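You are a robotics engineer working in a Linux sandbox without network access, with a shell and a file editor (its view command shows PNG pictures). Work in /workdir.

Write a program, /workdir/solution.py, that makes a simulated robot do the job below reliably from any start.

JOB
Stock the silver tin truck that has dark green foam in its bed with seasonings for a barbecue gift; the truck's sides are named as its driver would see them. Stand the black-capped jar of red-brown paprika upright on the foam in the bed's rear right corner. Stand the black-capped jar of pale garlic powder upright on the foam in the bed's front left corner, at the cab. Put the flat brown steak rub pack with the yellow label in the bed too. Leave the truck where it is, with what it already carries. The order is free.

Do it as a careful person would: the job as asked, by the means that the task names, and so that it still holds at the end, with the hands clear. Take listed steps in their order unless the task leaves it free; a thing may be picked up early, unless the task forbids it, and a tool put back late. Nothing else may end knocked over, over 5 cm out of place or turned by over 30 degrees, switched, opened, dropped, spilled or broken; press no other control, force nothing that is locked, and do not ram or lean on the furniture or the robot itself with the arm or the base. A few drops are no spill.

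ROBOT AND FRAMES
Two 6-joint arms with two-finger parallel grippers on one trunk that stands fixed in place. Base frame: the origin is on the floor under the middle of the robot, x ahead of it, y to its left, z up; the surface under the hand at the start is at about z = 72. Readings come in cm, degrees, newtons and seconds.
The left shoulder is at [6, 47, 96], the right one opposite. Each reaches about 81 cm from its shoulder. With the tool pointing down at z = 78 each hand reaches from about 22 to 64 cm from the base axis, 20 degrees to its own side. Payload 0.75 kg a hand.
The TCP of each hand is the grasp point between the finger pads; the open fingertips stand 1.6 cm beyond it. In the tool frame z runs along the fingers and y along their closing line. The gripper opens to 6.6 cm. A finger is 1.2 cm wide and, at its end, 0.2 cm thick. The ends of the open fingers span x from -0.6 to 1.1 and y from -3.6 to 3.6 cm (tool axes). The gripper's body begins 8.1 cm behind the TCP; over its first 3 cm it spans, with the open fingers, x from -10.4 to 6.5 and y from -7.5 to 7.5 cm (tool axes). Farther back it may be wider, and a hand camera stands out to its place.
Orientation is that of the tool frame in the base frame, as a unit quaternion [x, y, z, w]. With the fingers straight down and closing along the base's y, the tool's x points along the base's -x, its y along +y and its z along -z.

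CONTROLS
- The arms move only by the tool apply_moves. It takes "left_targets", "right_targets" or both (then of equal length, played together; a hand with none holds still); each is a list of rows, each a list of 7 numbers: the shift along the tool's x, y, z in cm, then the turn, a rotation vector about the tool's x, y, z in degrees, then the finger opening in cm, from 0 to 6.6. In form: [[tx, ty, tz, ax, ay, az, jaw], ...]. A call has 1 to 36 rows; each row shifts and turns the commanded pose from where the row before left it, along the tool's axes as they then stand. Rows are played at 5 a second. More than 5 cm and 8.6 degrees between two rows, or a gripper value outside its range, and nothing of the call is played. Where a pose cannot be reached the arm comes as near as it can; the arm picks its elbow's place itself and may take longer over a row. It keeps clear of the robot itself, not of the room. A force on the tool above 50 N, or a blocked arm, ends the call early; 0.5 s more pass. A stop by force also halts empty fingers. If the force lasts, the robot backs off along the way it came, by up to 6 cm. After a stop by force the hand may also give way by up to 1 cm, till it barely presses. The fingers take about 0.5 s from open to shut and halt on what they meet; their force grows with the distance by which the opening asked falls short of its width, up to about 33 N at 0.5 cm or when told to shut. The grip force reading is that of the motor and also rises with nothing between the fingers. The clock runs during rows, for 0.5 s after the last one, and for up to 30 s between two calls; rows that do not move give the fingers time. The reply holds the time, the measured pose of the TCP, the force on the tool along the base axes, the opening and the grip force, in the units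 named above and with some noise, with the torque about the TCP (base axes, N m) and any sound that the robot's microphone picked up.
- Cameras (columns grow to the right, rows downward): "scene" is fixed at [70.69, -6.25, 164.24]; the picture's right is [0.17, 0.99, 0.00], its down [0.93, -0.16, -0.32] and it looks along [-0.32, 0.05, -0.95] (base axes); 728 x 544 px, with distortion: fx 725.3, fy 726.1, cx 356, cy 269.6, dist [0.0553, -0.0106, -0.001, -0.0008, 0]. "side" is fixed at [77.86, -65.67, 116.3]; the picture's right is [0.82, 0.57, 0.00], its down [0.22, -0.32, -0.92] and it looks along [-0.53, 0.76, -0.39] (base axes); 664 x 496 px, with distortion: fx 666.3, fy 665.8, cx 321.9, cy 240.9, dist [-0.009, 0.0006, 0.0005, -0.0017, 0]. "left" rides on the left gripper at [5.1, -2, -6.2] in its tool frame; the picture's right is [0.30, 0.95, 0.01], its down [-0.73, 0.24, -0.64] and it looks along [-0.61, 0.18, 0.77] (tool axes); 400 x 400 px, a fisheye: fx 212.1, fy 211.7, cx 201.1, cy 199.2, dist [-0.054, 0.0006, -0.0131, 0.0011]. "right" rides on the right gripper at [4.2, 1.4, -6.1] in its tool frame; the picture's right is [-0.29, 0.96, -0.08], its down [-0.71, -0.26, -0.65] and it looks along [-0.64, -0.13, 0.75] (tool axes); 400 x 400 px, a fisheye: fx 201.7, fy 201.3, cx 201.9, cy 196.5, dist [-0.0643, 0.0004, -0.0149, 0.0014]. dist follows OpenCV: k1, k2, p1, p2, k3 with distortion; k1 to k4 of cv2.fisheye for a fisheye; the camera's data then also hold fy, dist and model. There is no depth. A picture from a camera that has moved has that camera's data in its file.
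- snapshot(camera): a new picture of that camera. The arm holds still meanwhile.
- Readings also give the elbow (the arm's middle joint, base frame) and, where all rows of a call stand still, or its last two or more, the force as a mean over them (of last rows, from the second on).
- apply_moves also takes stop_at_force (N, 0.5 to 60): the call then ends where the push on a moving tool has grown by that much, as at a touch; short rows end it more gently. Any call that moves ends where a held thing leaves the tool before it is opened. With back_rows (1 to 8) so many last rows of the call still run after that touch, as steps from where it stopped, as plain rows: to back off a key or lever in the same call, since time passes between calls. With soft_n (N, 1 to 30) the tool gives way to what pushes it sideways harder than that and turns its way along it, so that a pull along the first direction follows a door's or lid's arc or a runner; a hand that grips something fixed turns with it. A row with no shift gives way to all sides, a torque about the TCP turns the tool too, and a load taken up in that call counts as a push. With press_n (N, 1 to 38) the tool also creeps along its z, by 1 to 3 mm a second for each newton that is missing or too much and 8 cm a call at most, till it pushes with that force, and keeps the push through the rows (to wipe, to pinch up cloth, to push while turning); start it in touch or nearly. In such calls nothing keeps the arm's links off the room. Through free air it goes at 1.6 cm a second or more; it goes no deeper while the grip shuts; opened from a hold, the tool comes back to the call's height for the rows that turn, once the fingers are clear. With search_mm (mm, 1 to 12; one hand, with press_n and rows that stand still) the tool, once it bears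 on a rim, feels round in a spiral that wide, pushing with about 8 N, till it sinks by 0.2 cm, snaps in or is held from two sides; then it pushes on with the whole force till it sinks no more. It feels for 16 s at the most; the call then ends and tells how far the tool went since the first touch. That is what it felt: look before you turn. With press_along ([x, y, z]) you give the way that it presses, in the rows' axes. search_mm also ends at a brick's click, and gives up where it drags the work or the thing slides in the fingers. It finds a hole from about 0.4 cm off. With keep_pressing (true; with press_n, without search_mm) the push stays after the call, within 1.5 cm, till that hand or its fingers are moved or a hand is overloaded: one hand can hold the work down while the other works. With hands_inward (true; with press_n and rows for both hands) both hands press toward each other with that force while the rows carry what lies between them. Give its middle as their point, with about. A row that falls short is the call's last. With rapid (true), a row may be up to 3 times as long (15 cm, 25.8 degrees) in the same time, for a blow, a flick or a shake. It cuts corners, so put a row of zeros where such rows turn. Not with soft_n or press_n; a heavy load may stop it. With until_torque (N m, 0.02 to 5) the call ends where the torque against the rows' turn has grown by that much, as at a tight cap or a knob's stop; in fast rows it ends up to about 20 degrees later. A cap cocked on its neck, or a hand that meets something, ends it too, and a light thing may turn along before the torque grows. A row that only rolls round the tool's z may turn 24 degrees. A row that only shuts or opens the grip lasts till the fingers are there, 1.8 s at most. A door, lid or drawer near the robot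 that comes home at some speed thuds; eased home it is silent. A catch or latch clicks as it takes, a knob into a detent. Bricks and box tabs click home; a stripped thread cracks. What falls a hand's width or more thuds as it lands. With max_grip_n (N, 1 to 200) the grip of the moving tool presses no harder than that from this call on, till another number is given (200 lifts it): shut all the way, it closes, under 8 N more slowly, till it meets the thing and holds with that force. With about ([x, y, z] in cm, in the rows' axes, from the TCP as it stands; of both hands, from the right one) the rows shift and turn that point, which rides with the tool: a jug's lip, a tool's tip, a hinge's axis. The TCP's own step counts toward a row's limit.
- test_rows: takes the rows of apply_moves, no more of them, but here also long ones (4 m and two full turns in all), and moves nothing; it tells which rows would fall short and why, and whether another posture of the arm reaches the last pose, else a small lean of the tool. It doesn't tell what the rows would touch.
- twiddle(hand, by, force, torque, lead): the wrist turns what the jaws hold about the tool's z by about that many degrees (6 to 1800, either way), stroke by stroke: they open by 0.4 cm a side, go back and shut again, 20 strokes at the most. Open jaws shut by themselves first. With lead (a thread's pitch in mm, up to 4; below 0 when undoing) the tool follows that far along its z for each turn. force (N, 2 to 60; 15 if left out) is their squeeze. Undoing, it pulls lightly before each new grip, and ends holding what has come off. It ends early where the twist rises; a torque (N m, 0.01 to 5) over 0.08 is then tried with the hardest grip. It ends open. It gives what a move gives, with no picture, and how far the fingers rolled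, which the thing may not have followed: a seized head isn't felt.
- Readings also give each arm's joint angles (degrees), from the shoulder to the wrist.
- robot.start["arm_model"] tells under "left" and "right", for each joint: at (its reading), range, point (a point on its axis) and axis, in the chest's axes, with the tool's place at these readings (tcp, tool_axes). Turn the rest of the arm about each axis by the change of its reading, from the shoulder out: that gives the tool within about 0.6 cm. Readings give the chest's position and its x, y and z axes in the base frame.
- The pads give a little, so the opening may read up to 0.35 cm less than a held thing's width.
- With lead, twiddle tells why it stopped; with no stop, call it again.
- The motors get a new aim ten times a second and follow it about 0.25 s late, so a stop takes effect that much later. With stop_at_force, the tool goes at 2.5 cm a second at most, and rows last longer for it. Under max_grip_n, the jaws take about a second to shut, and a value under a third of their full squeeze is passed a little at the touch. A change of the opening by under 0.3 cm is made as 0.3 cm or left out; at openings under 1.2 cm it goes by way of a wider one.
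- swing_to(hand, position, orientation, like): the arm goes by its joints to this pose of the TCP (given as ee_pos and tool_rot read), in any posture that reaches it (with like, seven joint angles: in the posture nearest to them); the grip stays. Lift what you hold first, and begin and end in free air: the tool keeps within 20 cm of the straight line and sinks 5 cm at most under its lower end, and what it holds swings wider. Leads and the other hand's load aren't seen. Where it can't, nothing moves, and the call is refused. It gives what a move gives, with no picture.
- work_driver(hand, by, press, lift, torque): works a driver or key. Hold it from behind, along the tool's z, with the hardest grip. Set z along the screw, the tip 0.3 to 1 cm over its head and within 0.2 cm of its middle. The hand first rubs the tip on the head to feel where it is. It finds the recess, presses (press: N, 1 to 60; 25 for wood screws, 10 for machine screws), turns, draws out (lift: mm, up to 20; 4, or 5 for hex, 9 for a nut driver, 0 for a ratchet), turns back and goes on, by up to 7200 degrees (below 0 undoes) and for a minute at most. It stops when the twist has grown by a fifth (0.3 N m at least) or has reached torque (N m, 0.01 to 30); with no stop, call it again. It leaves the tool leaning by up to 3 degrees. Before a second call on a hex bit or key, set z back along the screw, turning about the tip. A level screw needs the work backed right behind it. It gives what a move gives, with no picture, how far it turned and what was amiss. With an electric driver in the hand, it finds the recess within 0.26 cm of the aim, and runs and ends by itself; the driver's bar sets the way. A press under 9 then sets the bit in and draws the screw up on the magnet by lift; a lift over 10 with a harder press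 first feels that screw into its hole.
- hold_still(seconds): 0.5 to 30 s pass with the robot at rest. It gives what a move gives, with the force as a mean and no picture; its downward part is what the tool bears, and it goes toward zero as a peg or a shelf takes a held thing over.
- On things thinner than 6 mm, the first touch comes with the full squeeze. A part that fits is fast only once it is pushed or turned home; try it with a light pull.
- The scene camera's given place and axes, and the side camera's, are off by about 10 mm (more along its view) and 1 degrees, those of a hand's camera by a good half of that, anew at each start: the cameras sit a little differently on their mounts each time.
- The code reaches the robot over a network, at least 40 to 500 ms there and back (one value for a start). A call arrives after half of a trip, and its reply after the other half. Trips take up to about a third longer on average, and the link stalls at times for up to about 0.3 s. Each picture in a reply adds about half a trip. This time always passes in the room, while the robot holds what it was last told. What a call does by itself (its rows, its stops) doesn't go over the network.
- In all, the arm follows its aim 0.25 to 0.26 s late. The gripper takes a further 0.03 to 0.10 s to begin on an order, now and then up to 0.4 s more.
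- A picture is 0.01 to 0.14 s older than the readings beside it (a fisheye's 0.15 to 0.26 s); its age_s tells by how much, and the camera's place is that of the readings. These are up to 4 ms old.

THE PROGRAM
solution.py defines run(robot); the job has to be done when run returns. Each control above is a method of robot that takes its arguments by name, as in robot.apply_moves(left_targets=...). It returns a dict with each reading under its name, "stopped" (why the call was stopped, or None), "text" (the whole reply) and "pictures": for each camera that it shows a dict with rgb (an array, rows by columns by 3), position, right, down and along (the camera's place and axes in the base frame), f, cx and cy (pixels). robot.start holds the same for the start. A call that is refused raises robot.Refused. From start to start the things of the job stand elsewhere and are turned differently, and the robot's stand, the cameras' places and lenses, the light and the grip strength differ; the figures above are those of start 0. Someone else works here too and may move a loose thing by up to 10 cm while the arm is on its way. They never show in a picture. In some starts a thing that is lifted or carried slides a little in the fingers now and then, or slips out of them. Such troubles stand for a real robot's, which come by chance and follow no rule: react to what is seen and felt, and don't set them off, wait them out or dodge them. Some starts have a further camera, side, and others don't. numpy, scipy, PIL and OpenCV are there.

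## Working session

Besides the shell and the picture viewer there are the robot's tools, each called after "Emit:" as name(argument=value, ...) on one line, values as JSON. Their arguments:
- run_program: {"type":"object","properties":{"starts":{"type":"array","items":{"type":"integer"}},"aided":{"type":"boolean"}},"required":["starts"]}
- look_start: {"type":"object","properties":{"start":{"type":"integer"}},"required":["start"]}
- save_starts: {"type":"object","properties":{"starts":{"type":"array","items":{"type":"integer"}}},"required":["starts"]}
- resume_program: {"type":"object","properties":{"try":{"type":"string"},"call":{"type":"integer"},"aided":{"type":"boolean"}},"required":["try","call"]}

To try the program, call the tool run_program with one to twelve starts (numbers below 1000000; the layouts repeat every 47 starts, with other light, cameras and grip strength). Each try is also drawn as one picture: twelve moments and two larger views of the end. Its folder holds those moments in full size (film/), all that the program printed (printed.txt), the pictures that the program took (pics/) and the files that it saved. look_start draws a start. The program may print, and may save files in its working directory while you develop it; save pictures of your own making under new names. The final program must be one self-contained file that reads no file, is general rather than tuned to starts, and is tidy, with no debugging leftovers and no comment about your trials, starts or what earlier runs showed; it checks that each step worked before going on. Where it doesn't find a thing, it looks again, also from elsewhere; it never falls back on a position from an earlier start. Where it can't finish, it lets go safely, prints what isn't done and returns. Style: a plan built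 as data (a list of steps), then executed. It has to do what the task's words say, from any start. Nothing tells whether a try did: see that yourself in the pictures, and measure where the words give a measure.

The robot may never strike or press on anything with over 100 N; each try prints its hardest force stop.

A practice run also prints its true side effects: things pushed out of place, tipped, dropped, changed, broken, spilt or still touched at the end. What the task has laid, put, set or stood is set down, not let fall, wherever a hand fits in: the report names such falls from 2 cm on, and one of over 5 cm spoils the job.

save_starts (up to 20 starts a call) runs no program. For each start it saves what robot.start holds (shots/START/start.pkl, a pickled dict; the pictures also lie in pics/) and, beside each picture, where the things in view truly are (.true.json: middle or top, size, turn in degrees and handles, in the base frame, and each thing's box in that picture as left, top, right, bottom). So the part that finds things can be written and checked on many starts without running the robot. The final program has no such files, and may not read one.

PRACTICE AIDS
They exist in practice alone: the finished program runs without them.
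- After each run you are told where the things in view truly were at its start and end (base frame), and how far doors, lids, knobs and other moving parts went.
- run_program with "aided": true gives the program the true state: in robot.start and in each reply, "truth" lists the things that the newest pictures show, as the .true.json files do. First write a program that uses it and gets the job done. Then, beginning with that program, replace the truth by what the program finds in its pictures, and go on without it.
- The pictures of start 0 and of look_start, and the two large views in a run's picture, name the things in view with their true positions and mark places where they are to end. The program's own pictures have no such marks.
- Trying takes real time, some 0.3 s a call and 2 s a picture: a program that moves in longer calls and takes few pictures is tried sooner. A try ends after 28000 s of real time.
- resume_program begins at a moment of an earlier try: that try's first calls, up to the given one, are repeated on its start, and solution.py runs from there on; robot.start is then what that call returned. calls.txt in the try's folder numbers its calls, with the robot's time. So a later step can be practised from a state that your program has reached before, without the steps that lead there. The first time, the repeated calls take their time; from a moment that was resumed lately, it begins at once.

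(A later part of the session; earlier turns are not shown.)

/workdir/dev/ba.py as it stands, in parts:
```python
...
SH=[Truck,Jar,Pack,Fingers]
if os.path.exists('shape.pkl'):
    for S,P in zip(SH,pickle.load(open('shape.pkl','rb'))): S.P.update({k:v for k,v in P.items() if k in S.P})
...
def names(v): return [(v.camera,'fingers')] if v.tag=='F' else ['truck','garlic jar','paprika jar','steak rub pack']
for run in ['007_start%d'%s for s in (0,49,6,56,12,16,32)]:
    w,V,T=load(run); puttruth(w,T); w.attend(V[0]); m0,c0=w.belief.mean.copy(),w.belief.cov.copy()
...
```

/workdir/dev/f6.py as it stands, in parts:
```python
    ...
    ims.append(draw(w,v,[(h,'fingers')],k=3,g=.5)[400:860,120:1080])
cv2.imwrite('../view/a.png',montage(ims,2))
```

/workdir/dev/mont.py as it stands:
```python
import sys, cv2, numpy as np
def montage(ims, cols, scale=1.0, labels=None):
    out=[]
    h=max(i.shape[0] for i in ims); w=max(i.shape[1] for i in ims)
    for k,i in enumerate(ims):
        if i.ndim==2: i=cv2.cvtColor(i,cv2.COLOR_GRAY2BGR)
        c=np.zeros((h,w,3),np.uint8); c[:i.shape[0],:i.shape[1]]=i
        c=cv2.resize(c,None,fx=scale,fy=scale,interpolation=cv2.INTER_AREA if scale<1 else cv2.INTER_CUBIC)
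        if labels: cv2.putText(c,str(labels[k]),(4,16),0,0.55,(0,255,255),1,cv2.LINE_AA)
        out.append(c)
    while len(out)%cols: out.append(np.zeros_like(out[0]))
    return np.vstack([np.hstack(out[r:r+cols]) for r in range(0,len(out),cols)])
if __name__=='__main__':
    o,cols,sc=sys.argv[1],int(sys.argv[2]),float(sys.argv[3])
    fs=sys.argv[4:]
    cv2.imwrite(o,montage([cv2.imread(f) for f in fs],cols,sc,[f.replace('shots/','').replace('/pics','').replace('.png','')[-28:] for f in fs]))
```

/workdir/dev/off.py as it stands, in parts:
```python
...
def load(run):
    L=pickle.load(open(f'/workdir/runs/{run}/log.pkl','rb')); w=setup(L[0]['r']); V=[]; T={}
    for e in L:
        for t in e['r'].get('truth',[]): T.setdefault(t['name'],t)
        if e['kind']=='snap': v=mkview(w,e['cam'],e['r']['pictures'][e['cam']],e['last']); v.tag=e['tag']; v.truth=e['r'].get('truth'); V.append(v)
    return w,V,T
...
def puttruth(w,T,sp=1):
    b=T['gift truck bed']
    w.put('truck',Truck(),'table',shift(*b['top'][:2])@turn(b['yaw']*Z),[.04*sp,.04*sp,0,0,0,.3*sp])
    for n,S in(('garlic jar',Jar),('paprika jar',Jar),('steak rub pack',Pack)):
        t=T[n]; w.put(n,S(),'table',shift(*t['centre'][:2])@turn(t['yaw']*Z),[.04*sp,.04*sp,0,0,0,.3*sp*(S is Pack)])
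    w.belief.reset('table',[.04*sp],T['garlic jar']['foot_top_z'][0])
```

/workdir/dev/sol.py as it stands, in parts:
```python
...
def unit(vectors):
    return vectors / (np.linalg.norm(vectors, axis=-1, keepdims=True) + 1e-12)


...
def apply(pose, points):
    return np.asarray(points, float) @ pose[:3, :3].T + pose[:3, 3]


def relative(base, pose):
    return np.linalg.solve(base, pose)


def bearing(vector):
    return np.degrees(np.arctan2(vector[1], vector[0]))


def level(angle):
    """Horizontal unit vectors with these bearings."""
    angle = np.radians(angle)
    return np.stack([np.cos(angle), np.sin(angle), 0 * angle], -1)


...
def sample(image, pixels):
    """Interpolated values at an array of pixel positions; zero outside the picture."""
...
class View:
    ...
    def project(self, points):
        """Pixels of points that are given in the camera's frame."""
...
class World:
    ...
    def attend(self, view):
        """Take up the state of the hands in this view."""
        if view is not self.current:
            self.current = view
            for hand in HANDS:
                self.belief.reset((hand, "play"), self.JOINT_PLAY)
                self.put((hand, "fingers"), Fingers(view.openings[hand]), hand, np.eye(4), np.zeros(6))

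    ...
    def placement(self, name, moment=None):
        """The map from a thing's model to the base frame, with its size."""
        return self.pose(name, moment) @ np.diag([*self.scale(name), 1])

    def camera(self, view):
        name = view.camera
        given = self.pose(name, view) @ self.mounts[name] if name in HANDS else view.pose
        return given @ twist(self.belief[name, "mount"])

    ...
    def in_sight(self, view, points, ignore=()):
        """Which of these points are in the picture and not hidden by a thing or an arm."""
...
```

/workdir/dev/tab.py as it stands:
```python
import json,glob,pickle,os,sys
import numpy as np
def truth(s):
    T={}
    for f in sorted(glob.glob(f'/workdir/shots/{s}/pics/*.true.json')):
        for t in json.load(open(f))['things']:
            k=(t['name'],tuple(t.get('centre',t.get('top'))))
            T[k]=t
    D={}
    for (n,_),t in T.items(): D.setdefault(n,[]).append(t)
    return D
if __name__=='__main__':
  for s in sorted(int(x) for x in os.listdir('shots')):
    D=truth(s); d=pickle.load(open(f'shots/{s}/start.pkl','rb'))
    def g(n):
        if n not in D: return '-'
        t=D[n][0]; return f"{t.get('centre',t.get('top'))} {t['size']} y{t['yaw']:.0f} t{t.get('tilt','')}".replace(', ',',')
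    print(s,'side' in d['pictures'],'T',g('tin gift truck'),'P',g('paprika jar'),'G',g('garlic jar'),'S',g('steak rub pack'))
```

```bash
cd /workdir/dev && cat > f8.py <<'E'
from off import *
for S,P in zip([Truck,Jar,Pack,Fingers],pickle.load(open('shape.pkl','rb'))): S.P.update(P)
D={}; strips={}; packs=[]
def feat(v):
    l=np.log((cv2.GaussianBlur(v.rgb,(0,0),.8)/v.white+.04).astype(np.float32)); return np.dstack([l.mean(2),l[...,0]-l[...,1],l[...,1]-l[...,2]])
for s in (0,49,6,56,12,16,32):
    run='007_start%d'%s
    w,V,T=load(run); puttruth(w,T); w.attend(V[0]); w.belief.mean,_=pickle.load(open(run+'.st','rb'))
    for v in V:
        if v.camera=='side': continue
        w.attend(v); F=feat(v); C=w.camera(v)
        def get(n,P,ig=True):
            Q=apply(w.placement(n),P); ok=w.in_sight(v,Q.reshape(-1,3),(n,) if ig else ()); px=v.project(apply(np.linalg.inv(C),Q)); return sample(F,px),ok,sample(v.rgb,px)*200/v.white
        for n in('garlic jar','paprika jar'):
            if s==32 and n[0]=='p': continue
            e=relative(w.placement(n),C)[:3,3]; P=1.9*level(bearing(e))+np.outer(np.arange(.2,9.3,.4),Z); P=np.vstack([P,9.23*Z])
            f,ok,rgb=get(n,P)
            if ok.all():
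                D.setdefault(n,[]).append(f)
                P=1.9*level(bearing(e)+np.linspace(-60,60,14))[None]+np.outer(np.arange(9.2,0,-.1),Z)[:,None]; strips.setdefault(n,[]).append(get(n,P)[2])
        n='steak rub pack'; e=relative(w.placement(n),C)[:3,3]
        P=np.sign(e[1])*.52*Y+np.outer(np.linspace(-1.7,1.7,34),X)[None]+np.outer(np.arange(8.4,0,-.1),Z)[:,None]; f,ok,rgb=get(n,P)
        if ok.all() and abs(unit(e)[1])>.25: packs.append(rgb); D.setdefault('pack',[]).append(f[4::8,8:26].mean(1))
        f,ok,_=get('truck',np.array([(-5,-2,0),(-2,-2,0),(2,0,0),(5.5,-1,0),(10.5,0,6.7),(15.5,0,3)]),False)
        if ok.all(): D.setdefault('truck',[]).append(f)
for a,b,c,d,z in zip(np.median(D['garlic jar'],0),np.std(D['garlic jar'],0),np.median(D['paprika jar'],0),np.std(D['paprika jar'],0),np.arange(.2,10,.4)): print(round(z,1),a,b,c,d)
for k in('pack','truck'): print(k); print(np.c_[np.median(D[k],0),np.std(D[k],0)])
u=lambda L:[(255*(np.clip(i[...,::-1],0,255)/255)**.7).astype(np.uint8) for i in L]
cv2.imwrite('../view/a.png',montage([montage(u(strips[n])[:60],60) for n in strips]+[montage(u(packs)[:24],24),montage(u(packs)[24:48],24)],1,2))
E
OMP_NUM_THREADS=1 python3 f8.py
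```

```text
0.2 [-0.62  0.02  0.05] [0.21 0.02 0.03] [-0.38  0.02  0.02] [0.32 0.03 0.03]
0.6 [-0.97  0.01  0.06] [0.23 0.03 0.04] [-0.97  0.01  0.03] [0.4  0.03 0.04]
1.0 [-0.99  0.01  0.04] [0.29 0.03 0.04] [-0.92 -0.01  0.01] [0.41 0.03 0.03]
1.4 [-0.71 -0.01  0.02] [0.39 0.03 0.03] [-0.66 -0.02  0.01] [0.43 0.03 0.03]
1.8 [-0.64 -0.01  0.02] [0.47 0.03 0.03] [-0.49 -0.02  0.01] [0.45 0.03 0.03]
2.2 [-0.65 -0.01  0.03] [0.49 0.03 0.04] [-0.61 -0.02  0.02] [0.45 0.03 0.03]
2.6 [-0.61 -0.01  0.02] [0.45 0.03 0.03] [-0.6  -0.02  0.01] [0.43 0.03 0.03]
3.0 [-0.59 -0.01  0.02] [0.41 0.03 0.03] [-0.6  -0.02  0.01] [0.41 0.03 0.03]
3.4 [-0.56 -0.01  0.02] [0.48 0.03 0.03] [-0.64 -0.02  0.01] [0.44 0.03 0.03]
3.8 [-0.9  -0.    0.06] [0.5  0.03 0.05] [-0.81 -0.02  0.03] [0.43 0.03 0.05]
4.2 [-0.93 -0.    0.12] [0.54 0.03 0.09] [-0.88 -0.01  0.1 ] [0.43 0.03 0.08]
4.6 [-0.6   0.04  0.21] [0.43 0.04 0.14] [-0.49  0.04  0.24] [0.34 0.04 0.13]
5.0 [-0.64  0.07  0.31] [0.41 0.06 0.22] [-0.56  0.08  0.36] [0.34 0.05 0.21]
5.4 [-0.71  0.08  0.36] [0.42 0.07 0.25] [-0.58  0.1   0.42] [0.35 0.05 0.22]
5.8 [-0.63  0.09  0.35] [0.39 0.06 0.23] [-0.61  0.11  0.39] [0.33 0.05 0.2 ]
6.2 [-0.6   0.09  0.29] [0.27 0.04 0.12] [-0.65  0.19  0.25] [0.22 0.06 0.11]
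6.6 [-0.67  0.08  0.2 ] [0.23 0.03 0.05] [-0.76  0.18  0.1 ] [0.23 0.06 0.05]
7.0 [-0.82  0.06  0.13] [0.25 0.03 0.05] [-0.79  0.1   0.05] [0.27 0.05 0.04]
7.4 [-1.13  0.04  0.08] [0.19 0.03 0.04] [-1.12  0.05  0.04] [0.21 0.04 0.04]
7.8 [-1.43  0.02  0.03] [0.18 0.03 0.04] [-1.32  0.02  0.02] [0.17 0.03 0.03]
8.2 [-1.48  0.01  0.02] [0.2  0.03 0.03] [-1.33  0.01  0.01] [0.14 0.03 0.03]
8.6 [-1.48  0.01  0.02] [0.18 0.03 0.03] [-1.36  0.    0.01] [0.18 0.03 0.03]
9.0 [-1.52  0.01  0.02] [0.18 0.03 0.03] [-1.41  0.01  0.01] [0.26 0.03 0.03]
9.4 [-1.76  0.03  0.03] [0.28 0.04 0.04] [-1.64  0.02  0.02] [0.42 0.04 0.04]
pack
[[-1.01  0.24  0.18  0.29  0.09  0.07]
 [-0.76  0.22  0.15  0.19  0.09  0.08]
 [-0.63  0.17  0.14  0.21  0.09  0.08]
 [-0.66  0.18  0.14  0.27  0.1   0.09]
 [-0.64  0.2   0.12  0.27  0.1   0.08]
 [-0.6   0.17  0.15  0.24  0.08  0.07]
 [-0.48  0.08  0.2   0.32  0.1   0.08]
 [-0.54  0.08  0.22  0.3   0.09  0.09]
 [-0.54  0.07  0.21  0.34  0.09  0.1 ]
 [-0.68  0.1   0.16  0.33  0.09  0.09]]
truck
[[-0.97 -0.15  0.11  0.14  0.02  0.03]
 [-0.92 -0.15  0.11  0.14  0.02  0.03]
 [-1.1  -0.13  0.12  0.14  0.01  0.03]
 [-1.42 -0.08  0.13  0.3   0.03  0.05]
 [-0.7  -0.03 -0.01  0.13  0.02  0.02]
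 [-0.61 -0.03  0.    0.21  0.02  0.02]]Traceback (most recent call last):
  File "/workdir/dev/f8.py", line 29, in <module>
    cv2.imwrite('../view/a.png',montage([montage(u(strips[n])[:60],60) for n in strips]+[montage(u(packs)[:24],24),montage(u(packs)[24:48],24)],1,2))
                                                                                                                   ~~~~~~~^^^^^^^^^^^^^^^^^^^^
  File "/workdir/dev/mont.py", line 4, in montage
    h=max(i.shape[0] for i in ims); w=max(i.shape[1] for i in ims)
ValueError: max() iterable argument is empty
```

View /workdir/view/a.png

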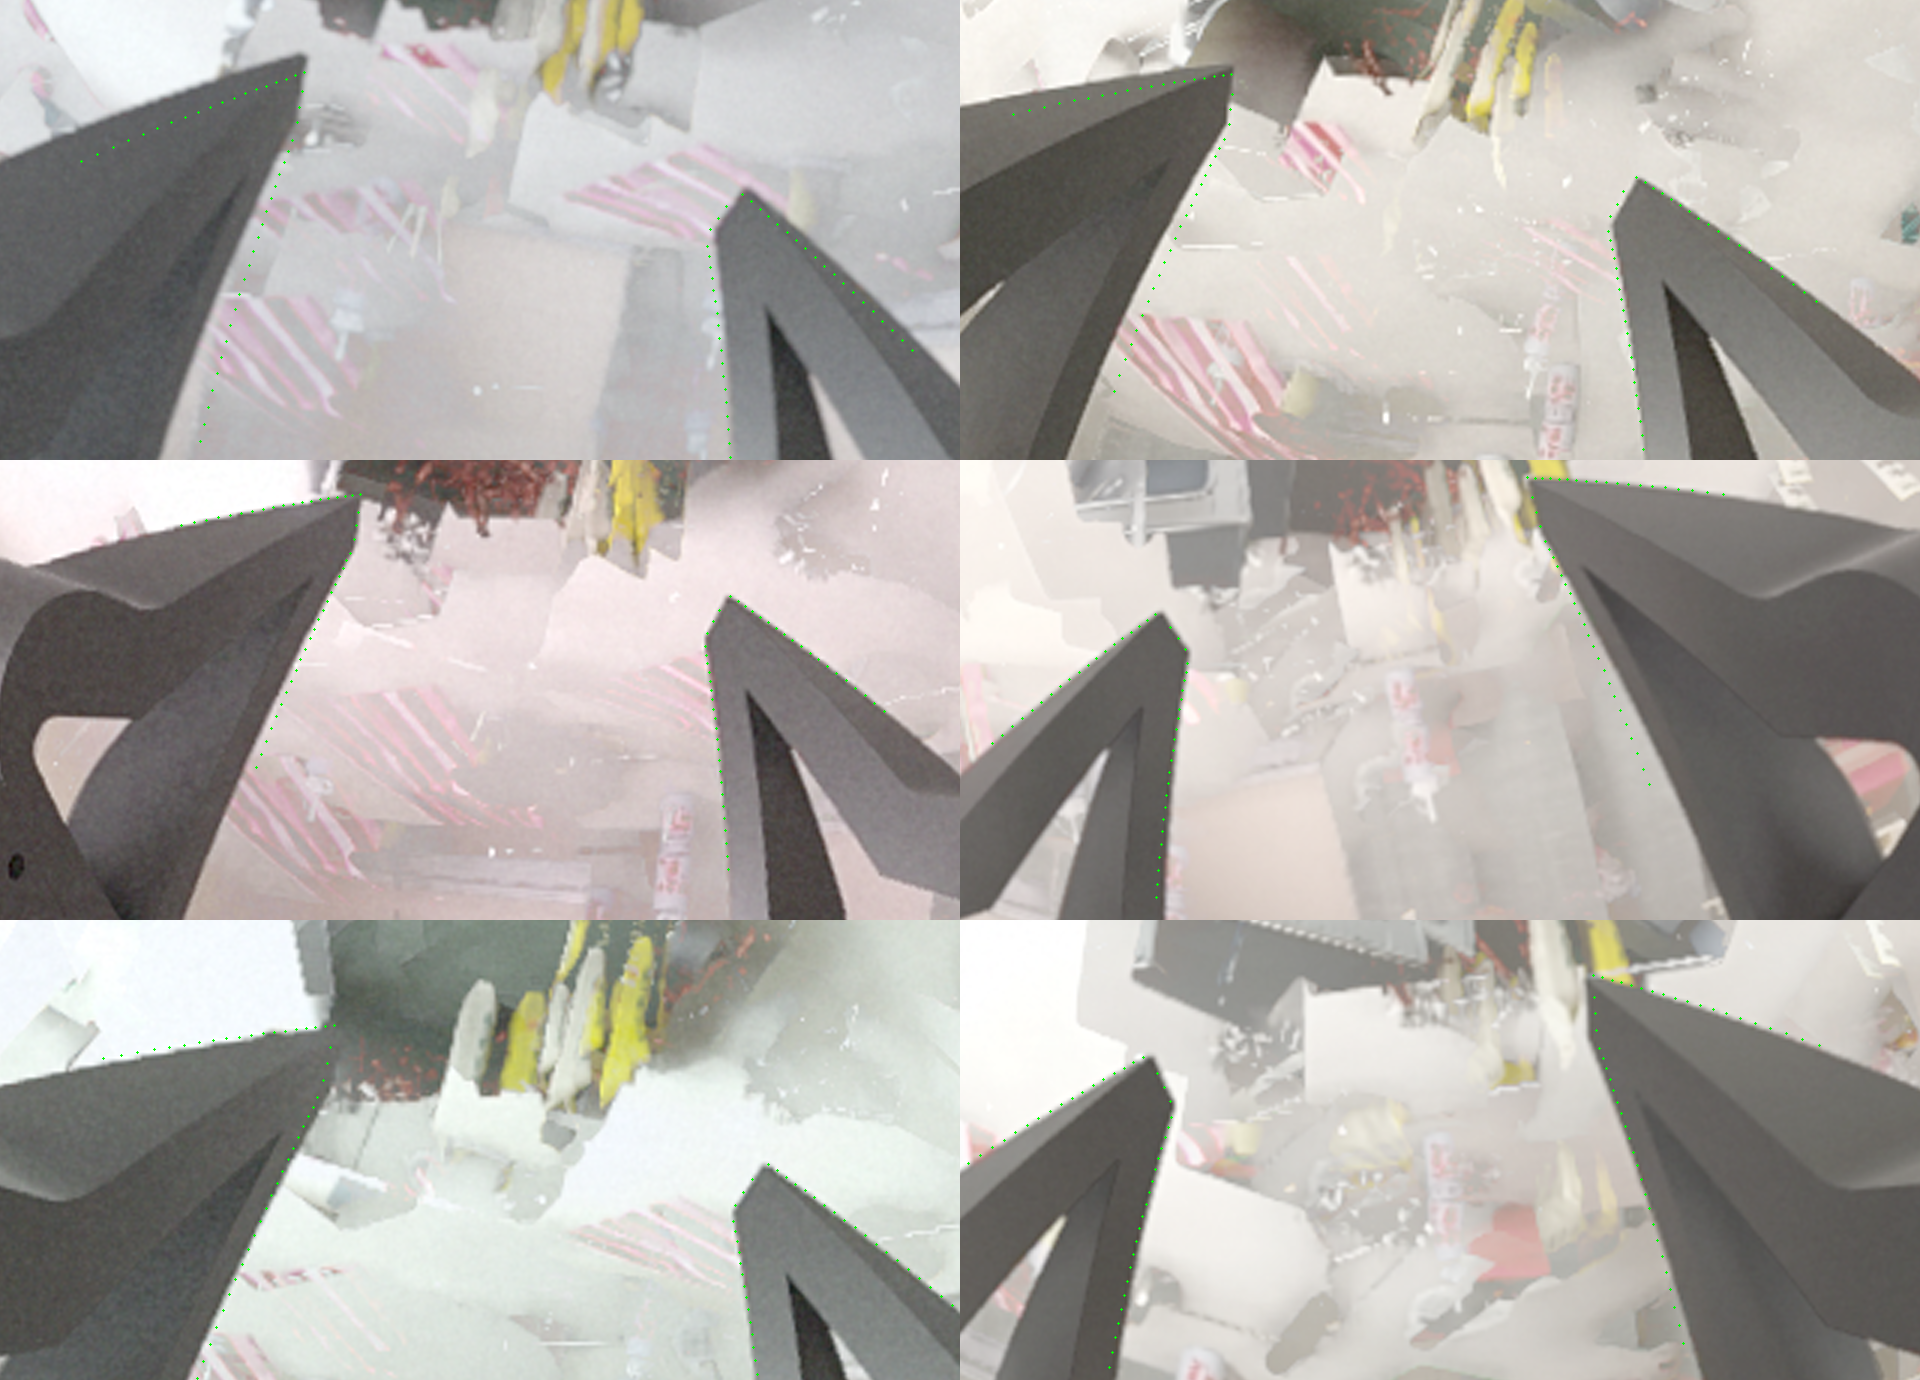

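```bash
cd /workdir/dev && sed -i 's/,montage(u(packs)\[24:48\],24)\]/]/' f8.py && OMP_NUM_THREADS=1 python3 f8.py >/dev/null
```

```text
(no output)
```

View /workdir/view/a.png

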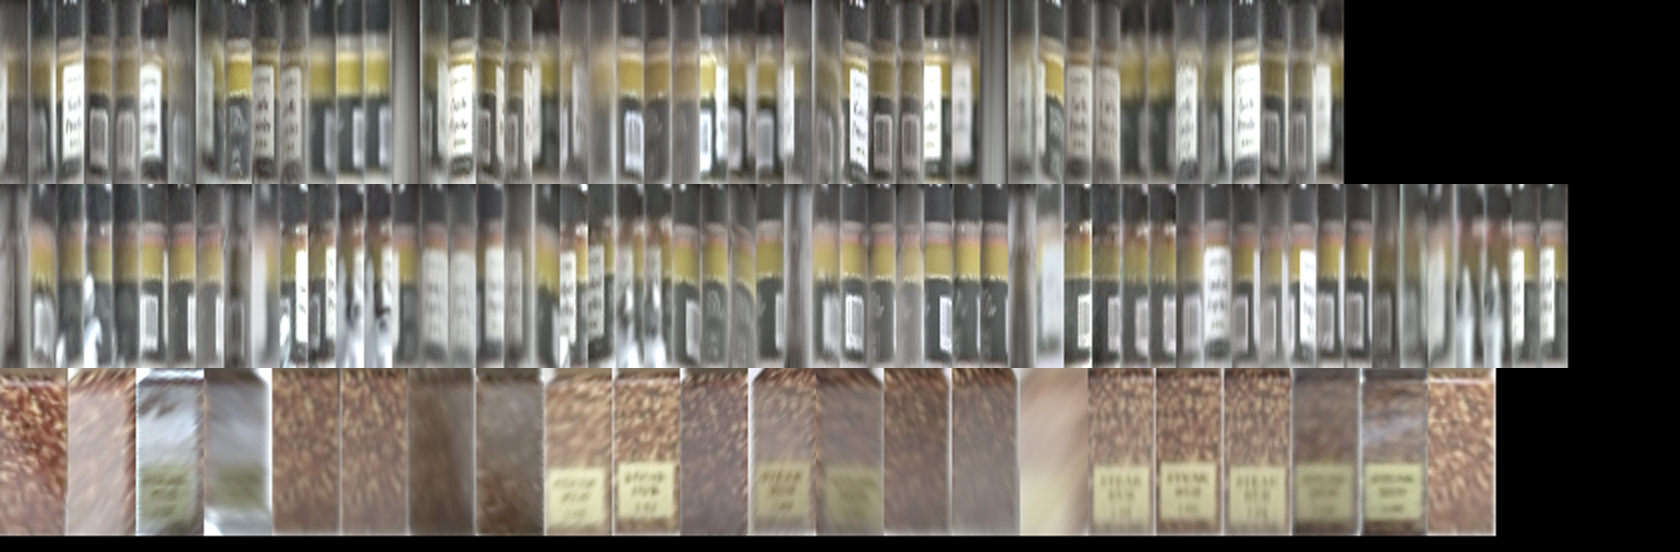

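```bash
cd /workdir/dev && cat > t2.py <<'E'
from tab import *
np.set_printoptions(suppress=True,linewidth=200,precision=1)
A={}
for s in range(34):
    D=truth(s); tg=[np.array(D[n][0]['centre'][:2]) for n in('paprika jar','garlic jar','steak rub pack') if n in D]
    z0=[D[n][0]['foot_top_z'][0] for n in('paprika jar','garlic jar','steak rub pack') if n in D][0]
    for n,L in D.items():
        for t in L:
            if 'centre' not in t: continue
            c=np.array(t['centre']); A.setdefault(n,[]).append([*c[:2],t.get('foot_top_z',[0,np.nan])[1]-z0,min(np.linalg.norm(c[:2]-g) for g in tg),max(t['size'][:2])])
for n,a in A.items():
    a=np.array(a); print(f'{n[:26]:26}',len(a),'x',a[:,0].min(),a[:,0].max(),'y',a[:,1].min(),a[:,1].max(),'top',np.nanmax(a[:,2]).round(1),'dmin',a[:,3].min().round(1),'sz',a[:,4].max())
o=[]
for s in range(34):
    D=truth(s)
    if 'gift truck bed' not in D: continue
    b=D['gift truck bed'][0]; a=np.radians(b['yaw']); g=np.array(b['top'][:2])+np.array([[np.cos(a),-np.sin(a)],[np.sin(a),np.cos(a)]])@[5.8,2.65]
    o.append(f"{s}:{np.hypot(*(g-[6,47])):.0f}/{np.hypot(*(g-[6,-47])):.0f}")
print(*o)
E
cd .. && python3 dev/t2.py
```

```text
Traceback (most recent call last):
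  File "/workdir/dev/t2.py", line 10, in <module>
    c=np.array(t['centre']); A.setdefault(n,[]).append([*c[:2],t.get('foot_top_z',[0,np.nan])[1]-z0,min(np.linalg.norm(c[:2]-g) for g in tg),max(t['size'][:2])])
                                                                                                                                                 ~^^^^^^^^
KeyError: 'size'
```

```bash
cd /workdir && sed -i "s/if 'centre' not in t: continue/if 'centre' not in t or 'size' not in t: continue/" dev/t2.py && python3 dev/t2.py 2>/dev/null
```

```text
paprika jar                34 x 37.7 51.1 y -30.4 -10.8 top 9.5 dmin 0.0 sz 4.3
garlic jar                 34 x 28.5 47.5 y 12.6 44.6 top 9.2 dmin 0.0 sz 4.1
steak rub pack             34 x 22.2 44.6 y -26.0 9.1 top 9.3 dmin 0.0 sz 3.8
jar cap                    67 x 28.5 51.1 y -30.4 38.7 top 10.0 dmin 0.0 sz 4.5
lemon candy bar            31 x 47.2 61.4 y -1.3 22.4 top 11.4 dmin 11.7 sz 8.3
cocoa candy bar            34 x 47.7 61.8 y -8.2 20.8 top 11.4 dmin 13.4 sz 8.3
floral foam block          25 x 44.2 58.1 y -8.6 18.7 top 4.7 dmin 12.0 sz 16.3
tin gift truck             25 x 45.9 57.4 y -14.0 13.7 top 11.8 dmin 12.1 sz 27.8
mint candy bar             6 x 44.8 49.2 y -47.8 -29.6 top 1.4 dmin 9.9 sz 7.2
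nougat multipack           2 x 60.6 64.6 y 42.3 43.1 top 1.6 dmin 31.4 sz 22.4
0:77/66 1:69/64 2:68/68 3:66/64 4:60/67 5:72/64 6:61/70 7:61/64 8:63/65 9:65/69 10:62/70 11:65/74 12:59/78 13:66/68 14:68/71 15:61/69 16:68/65 17:70/64 18:60/73 19:74/62 20:73/62 21:64/63 22:69/61 23:62/64 24:65/64 25:69/64 26:76/61 27:60/72 28:73/59 29:82/63 30:56/72 31:67/63 32:67/66 33:65/72
```

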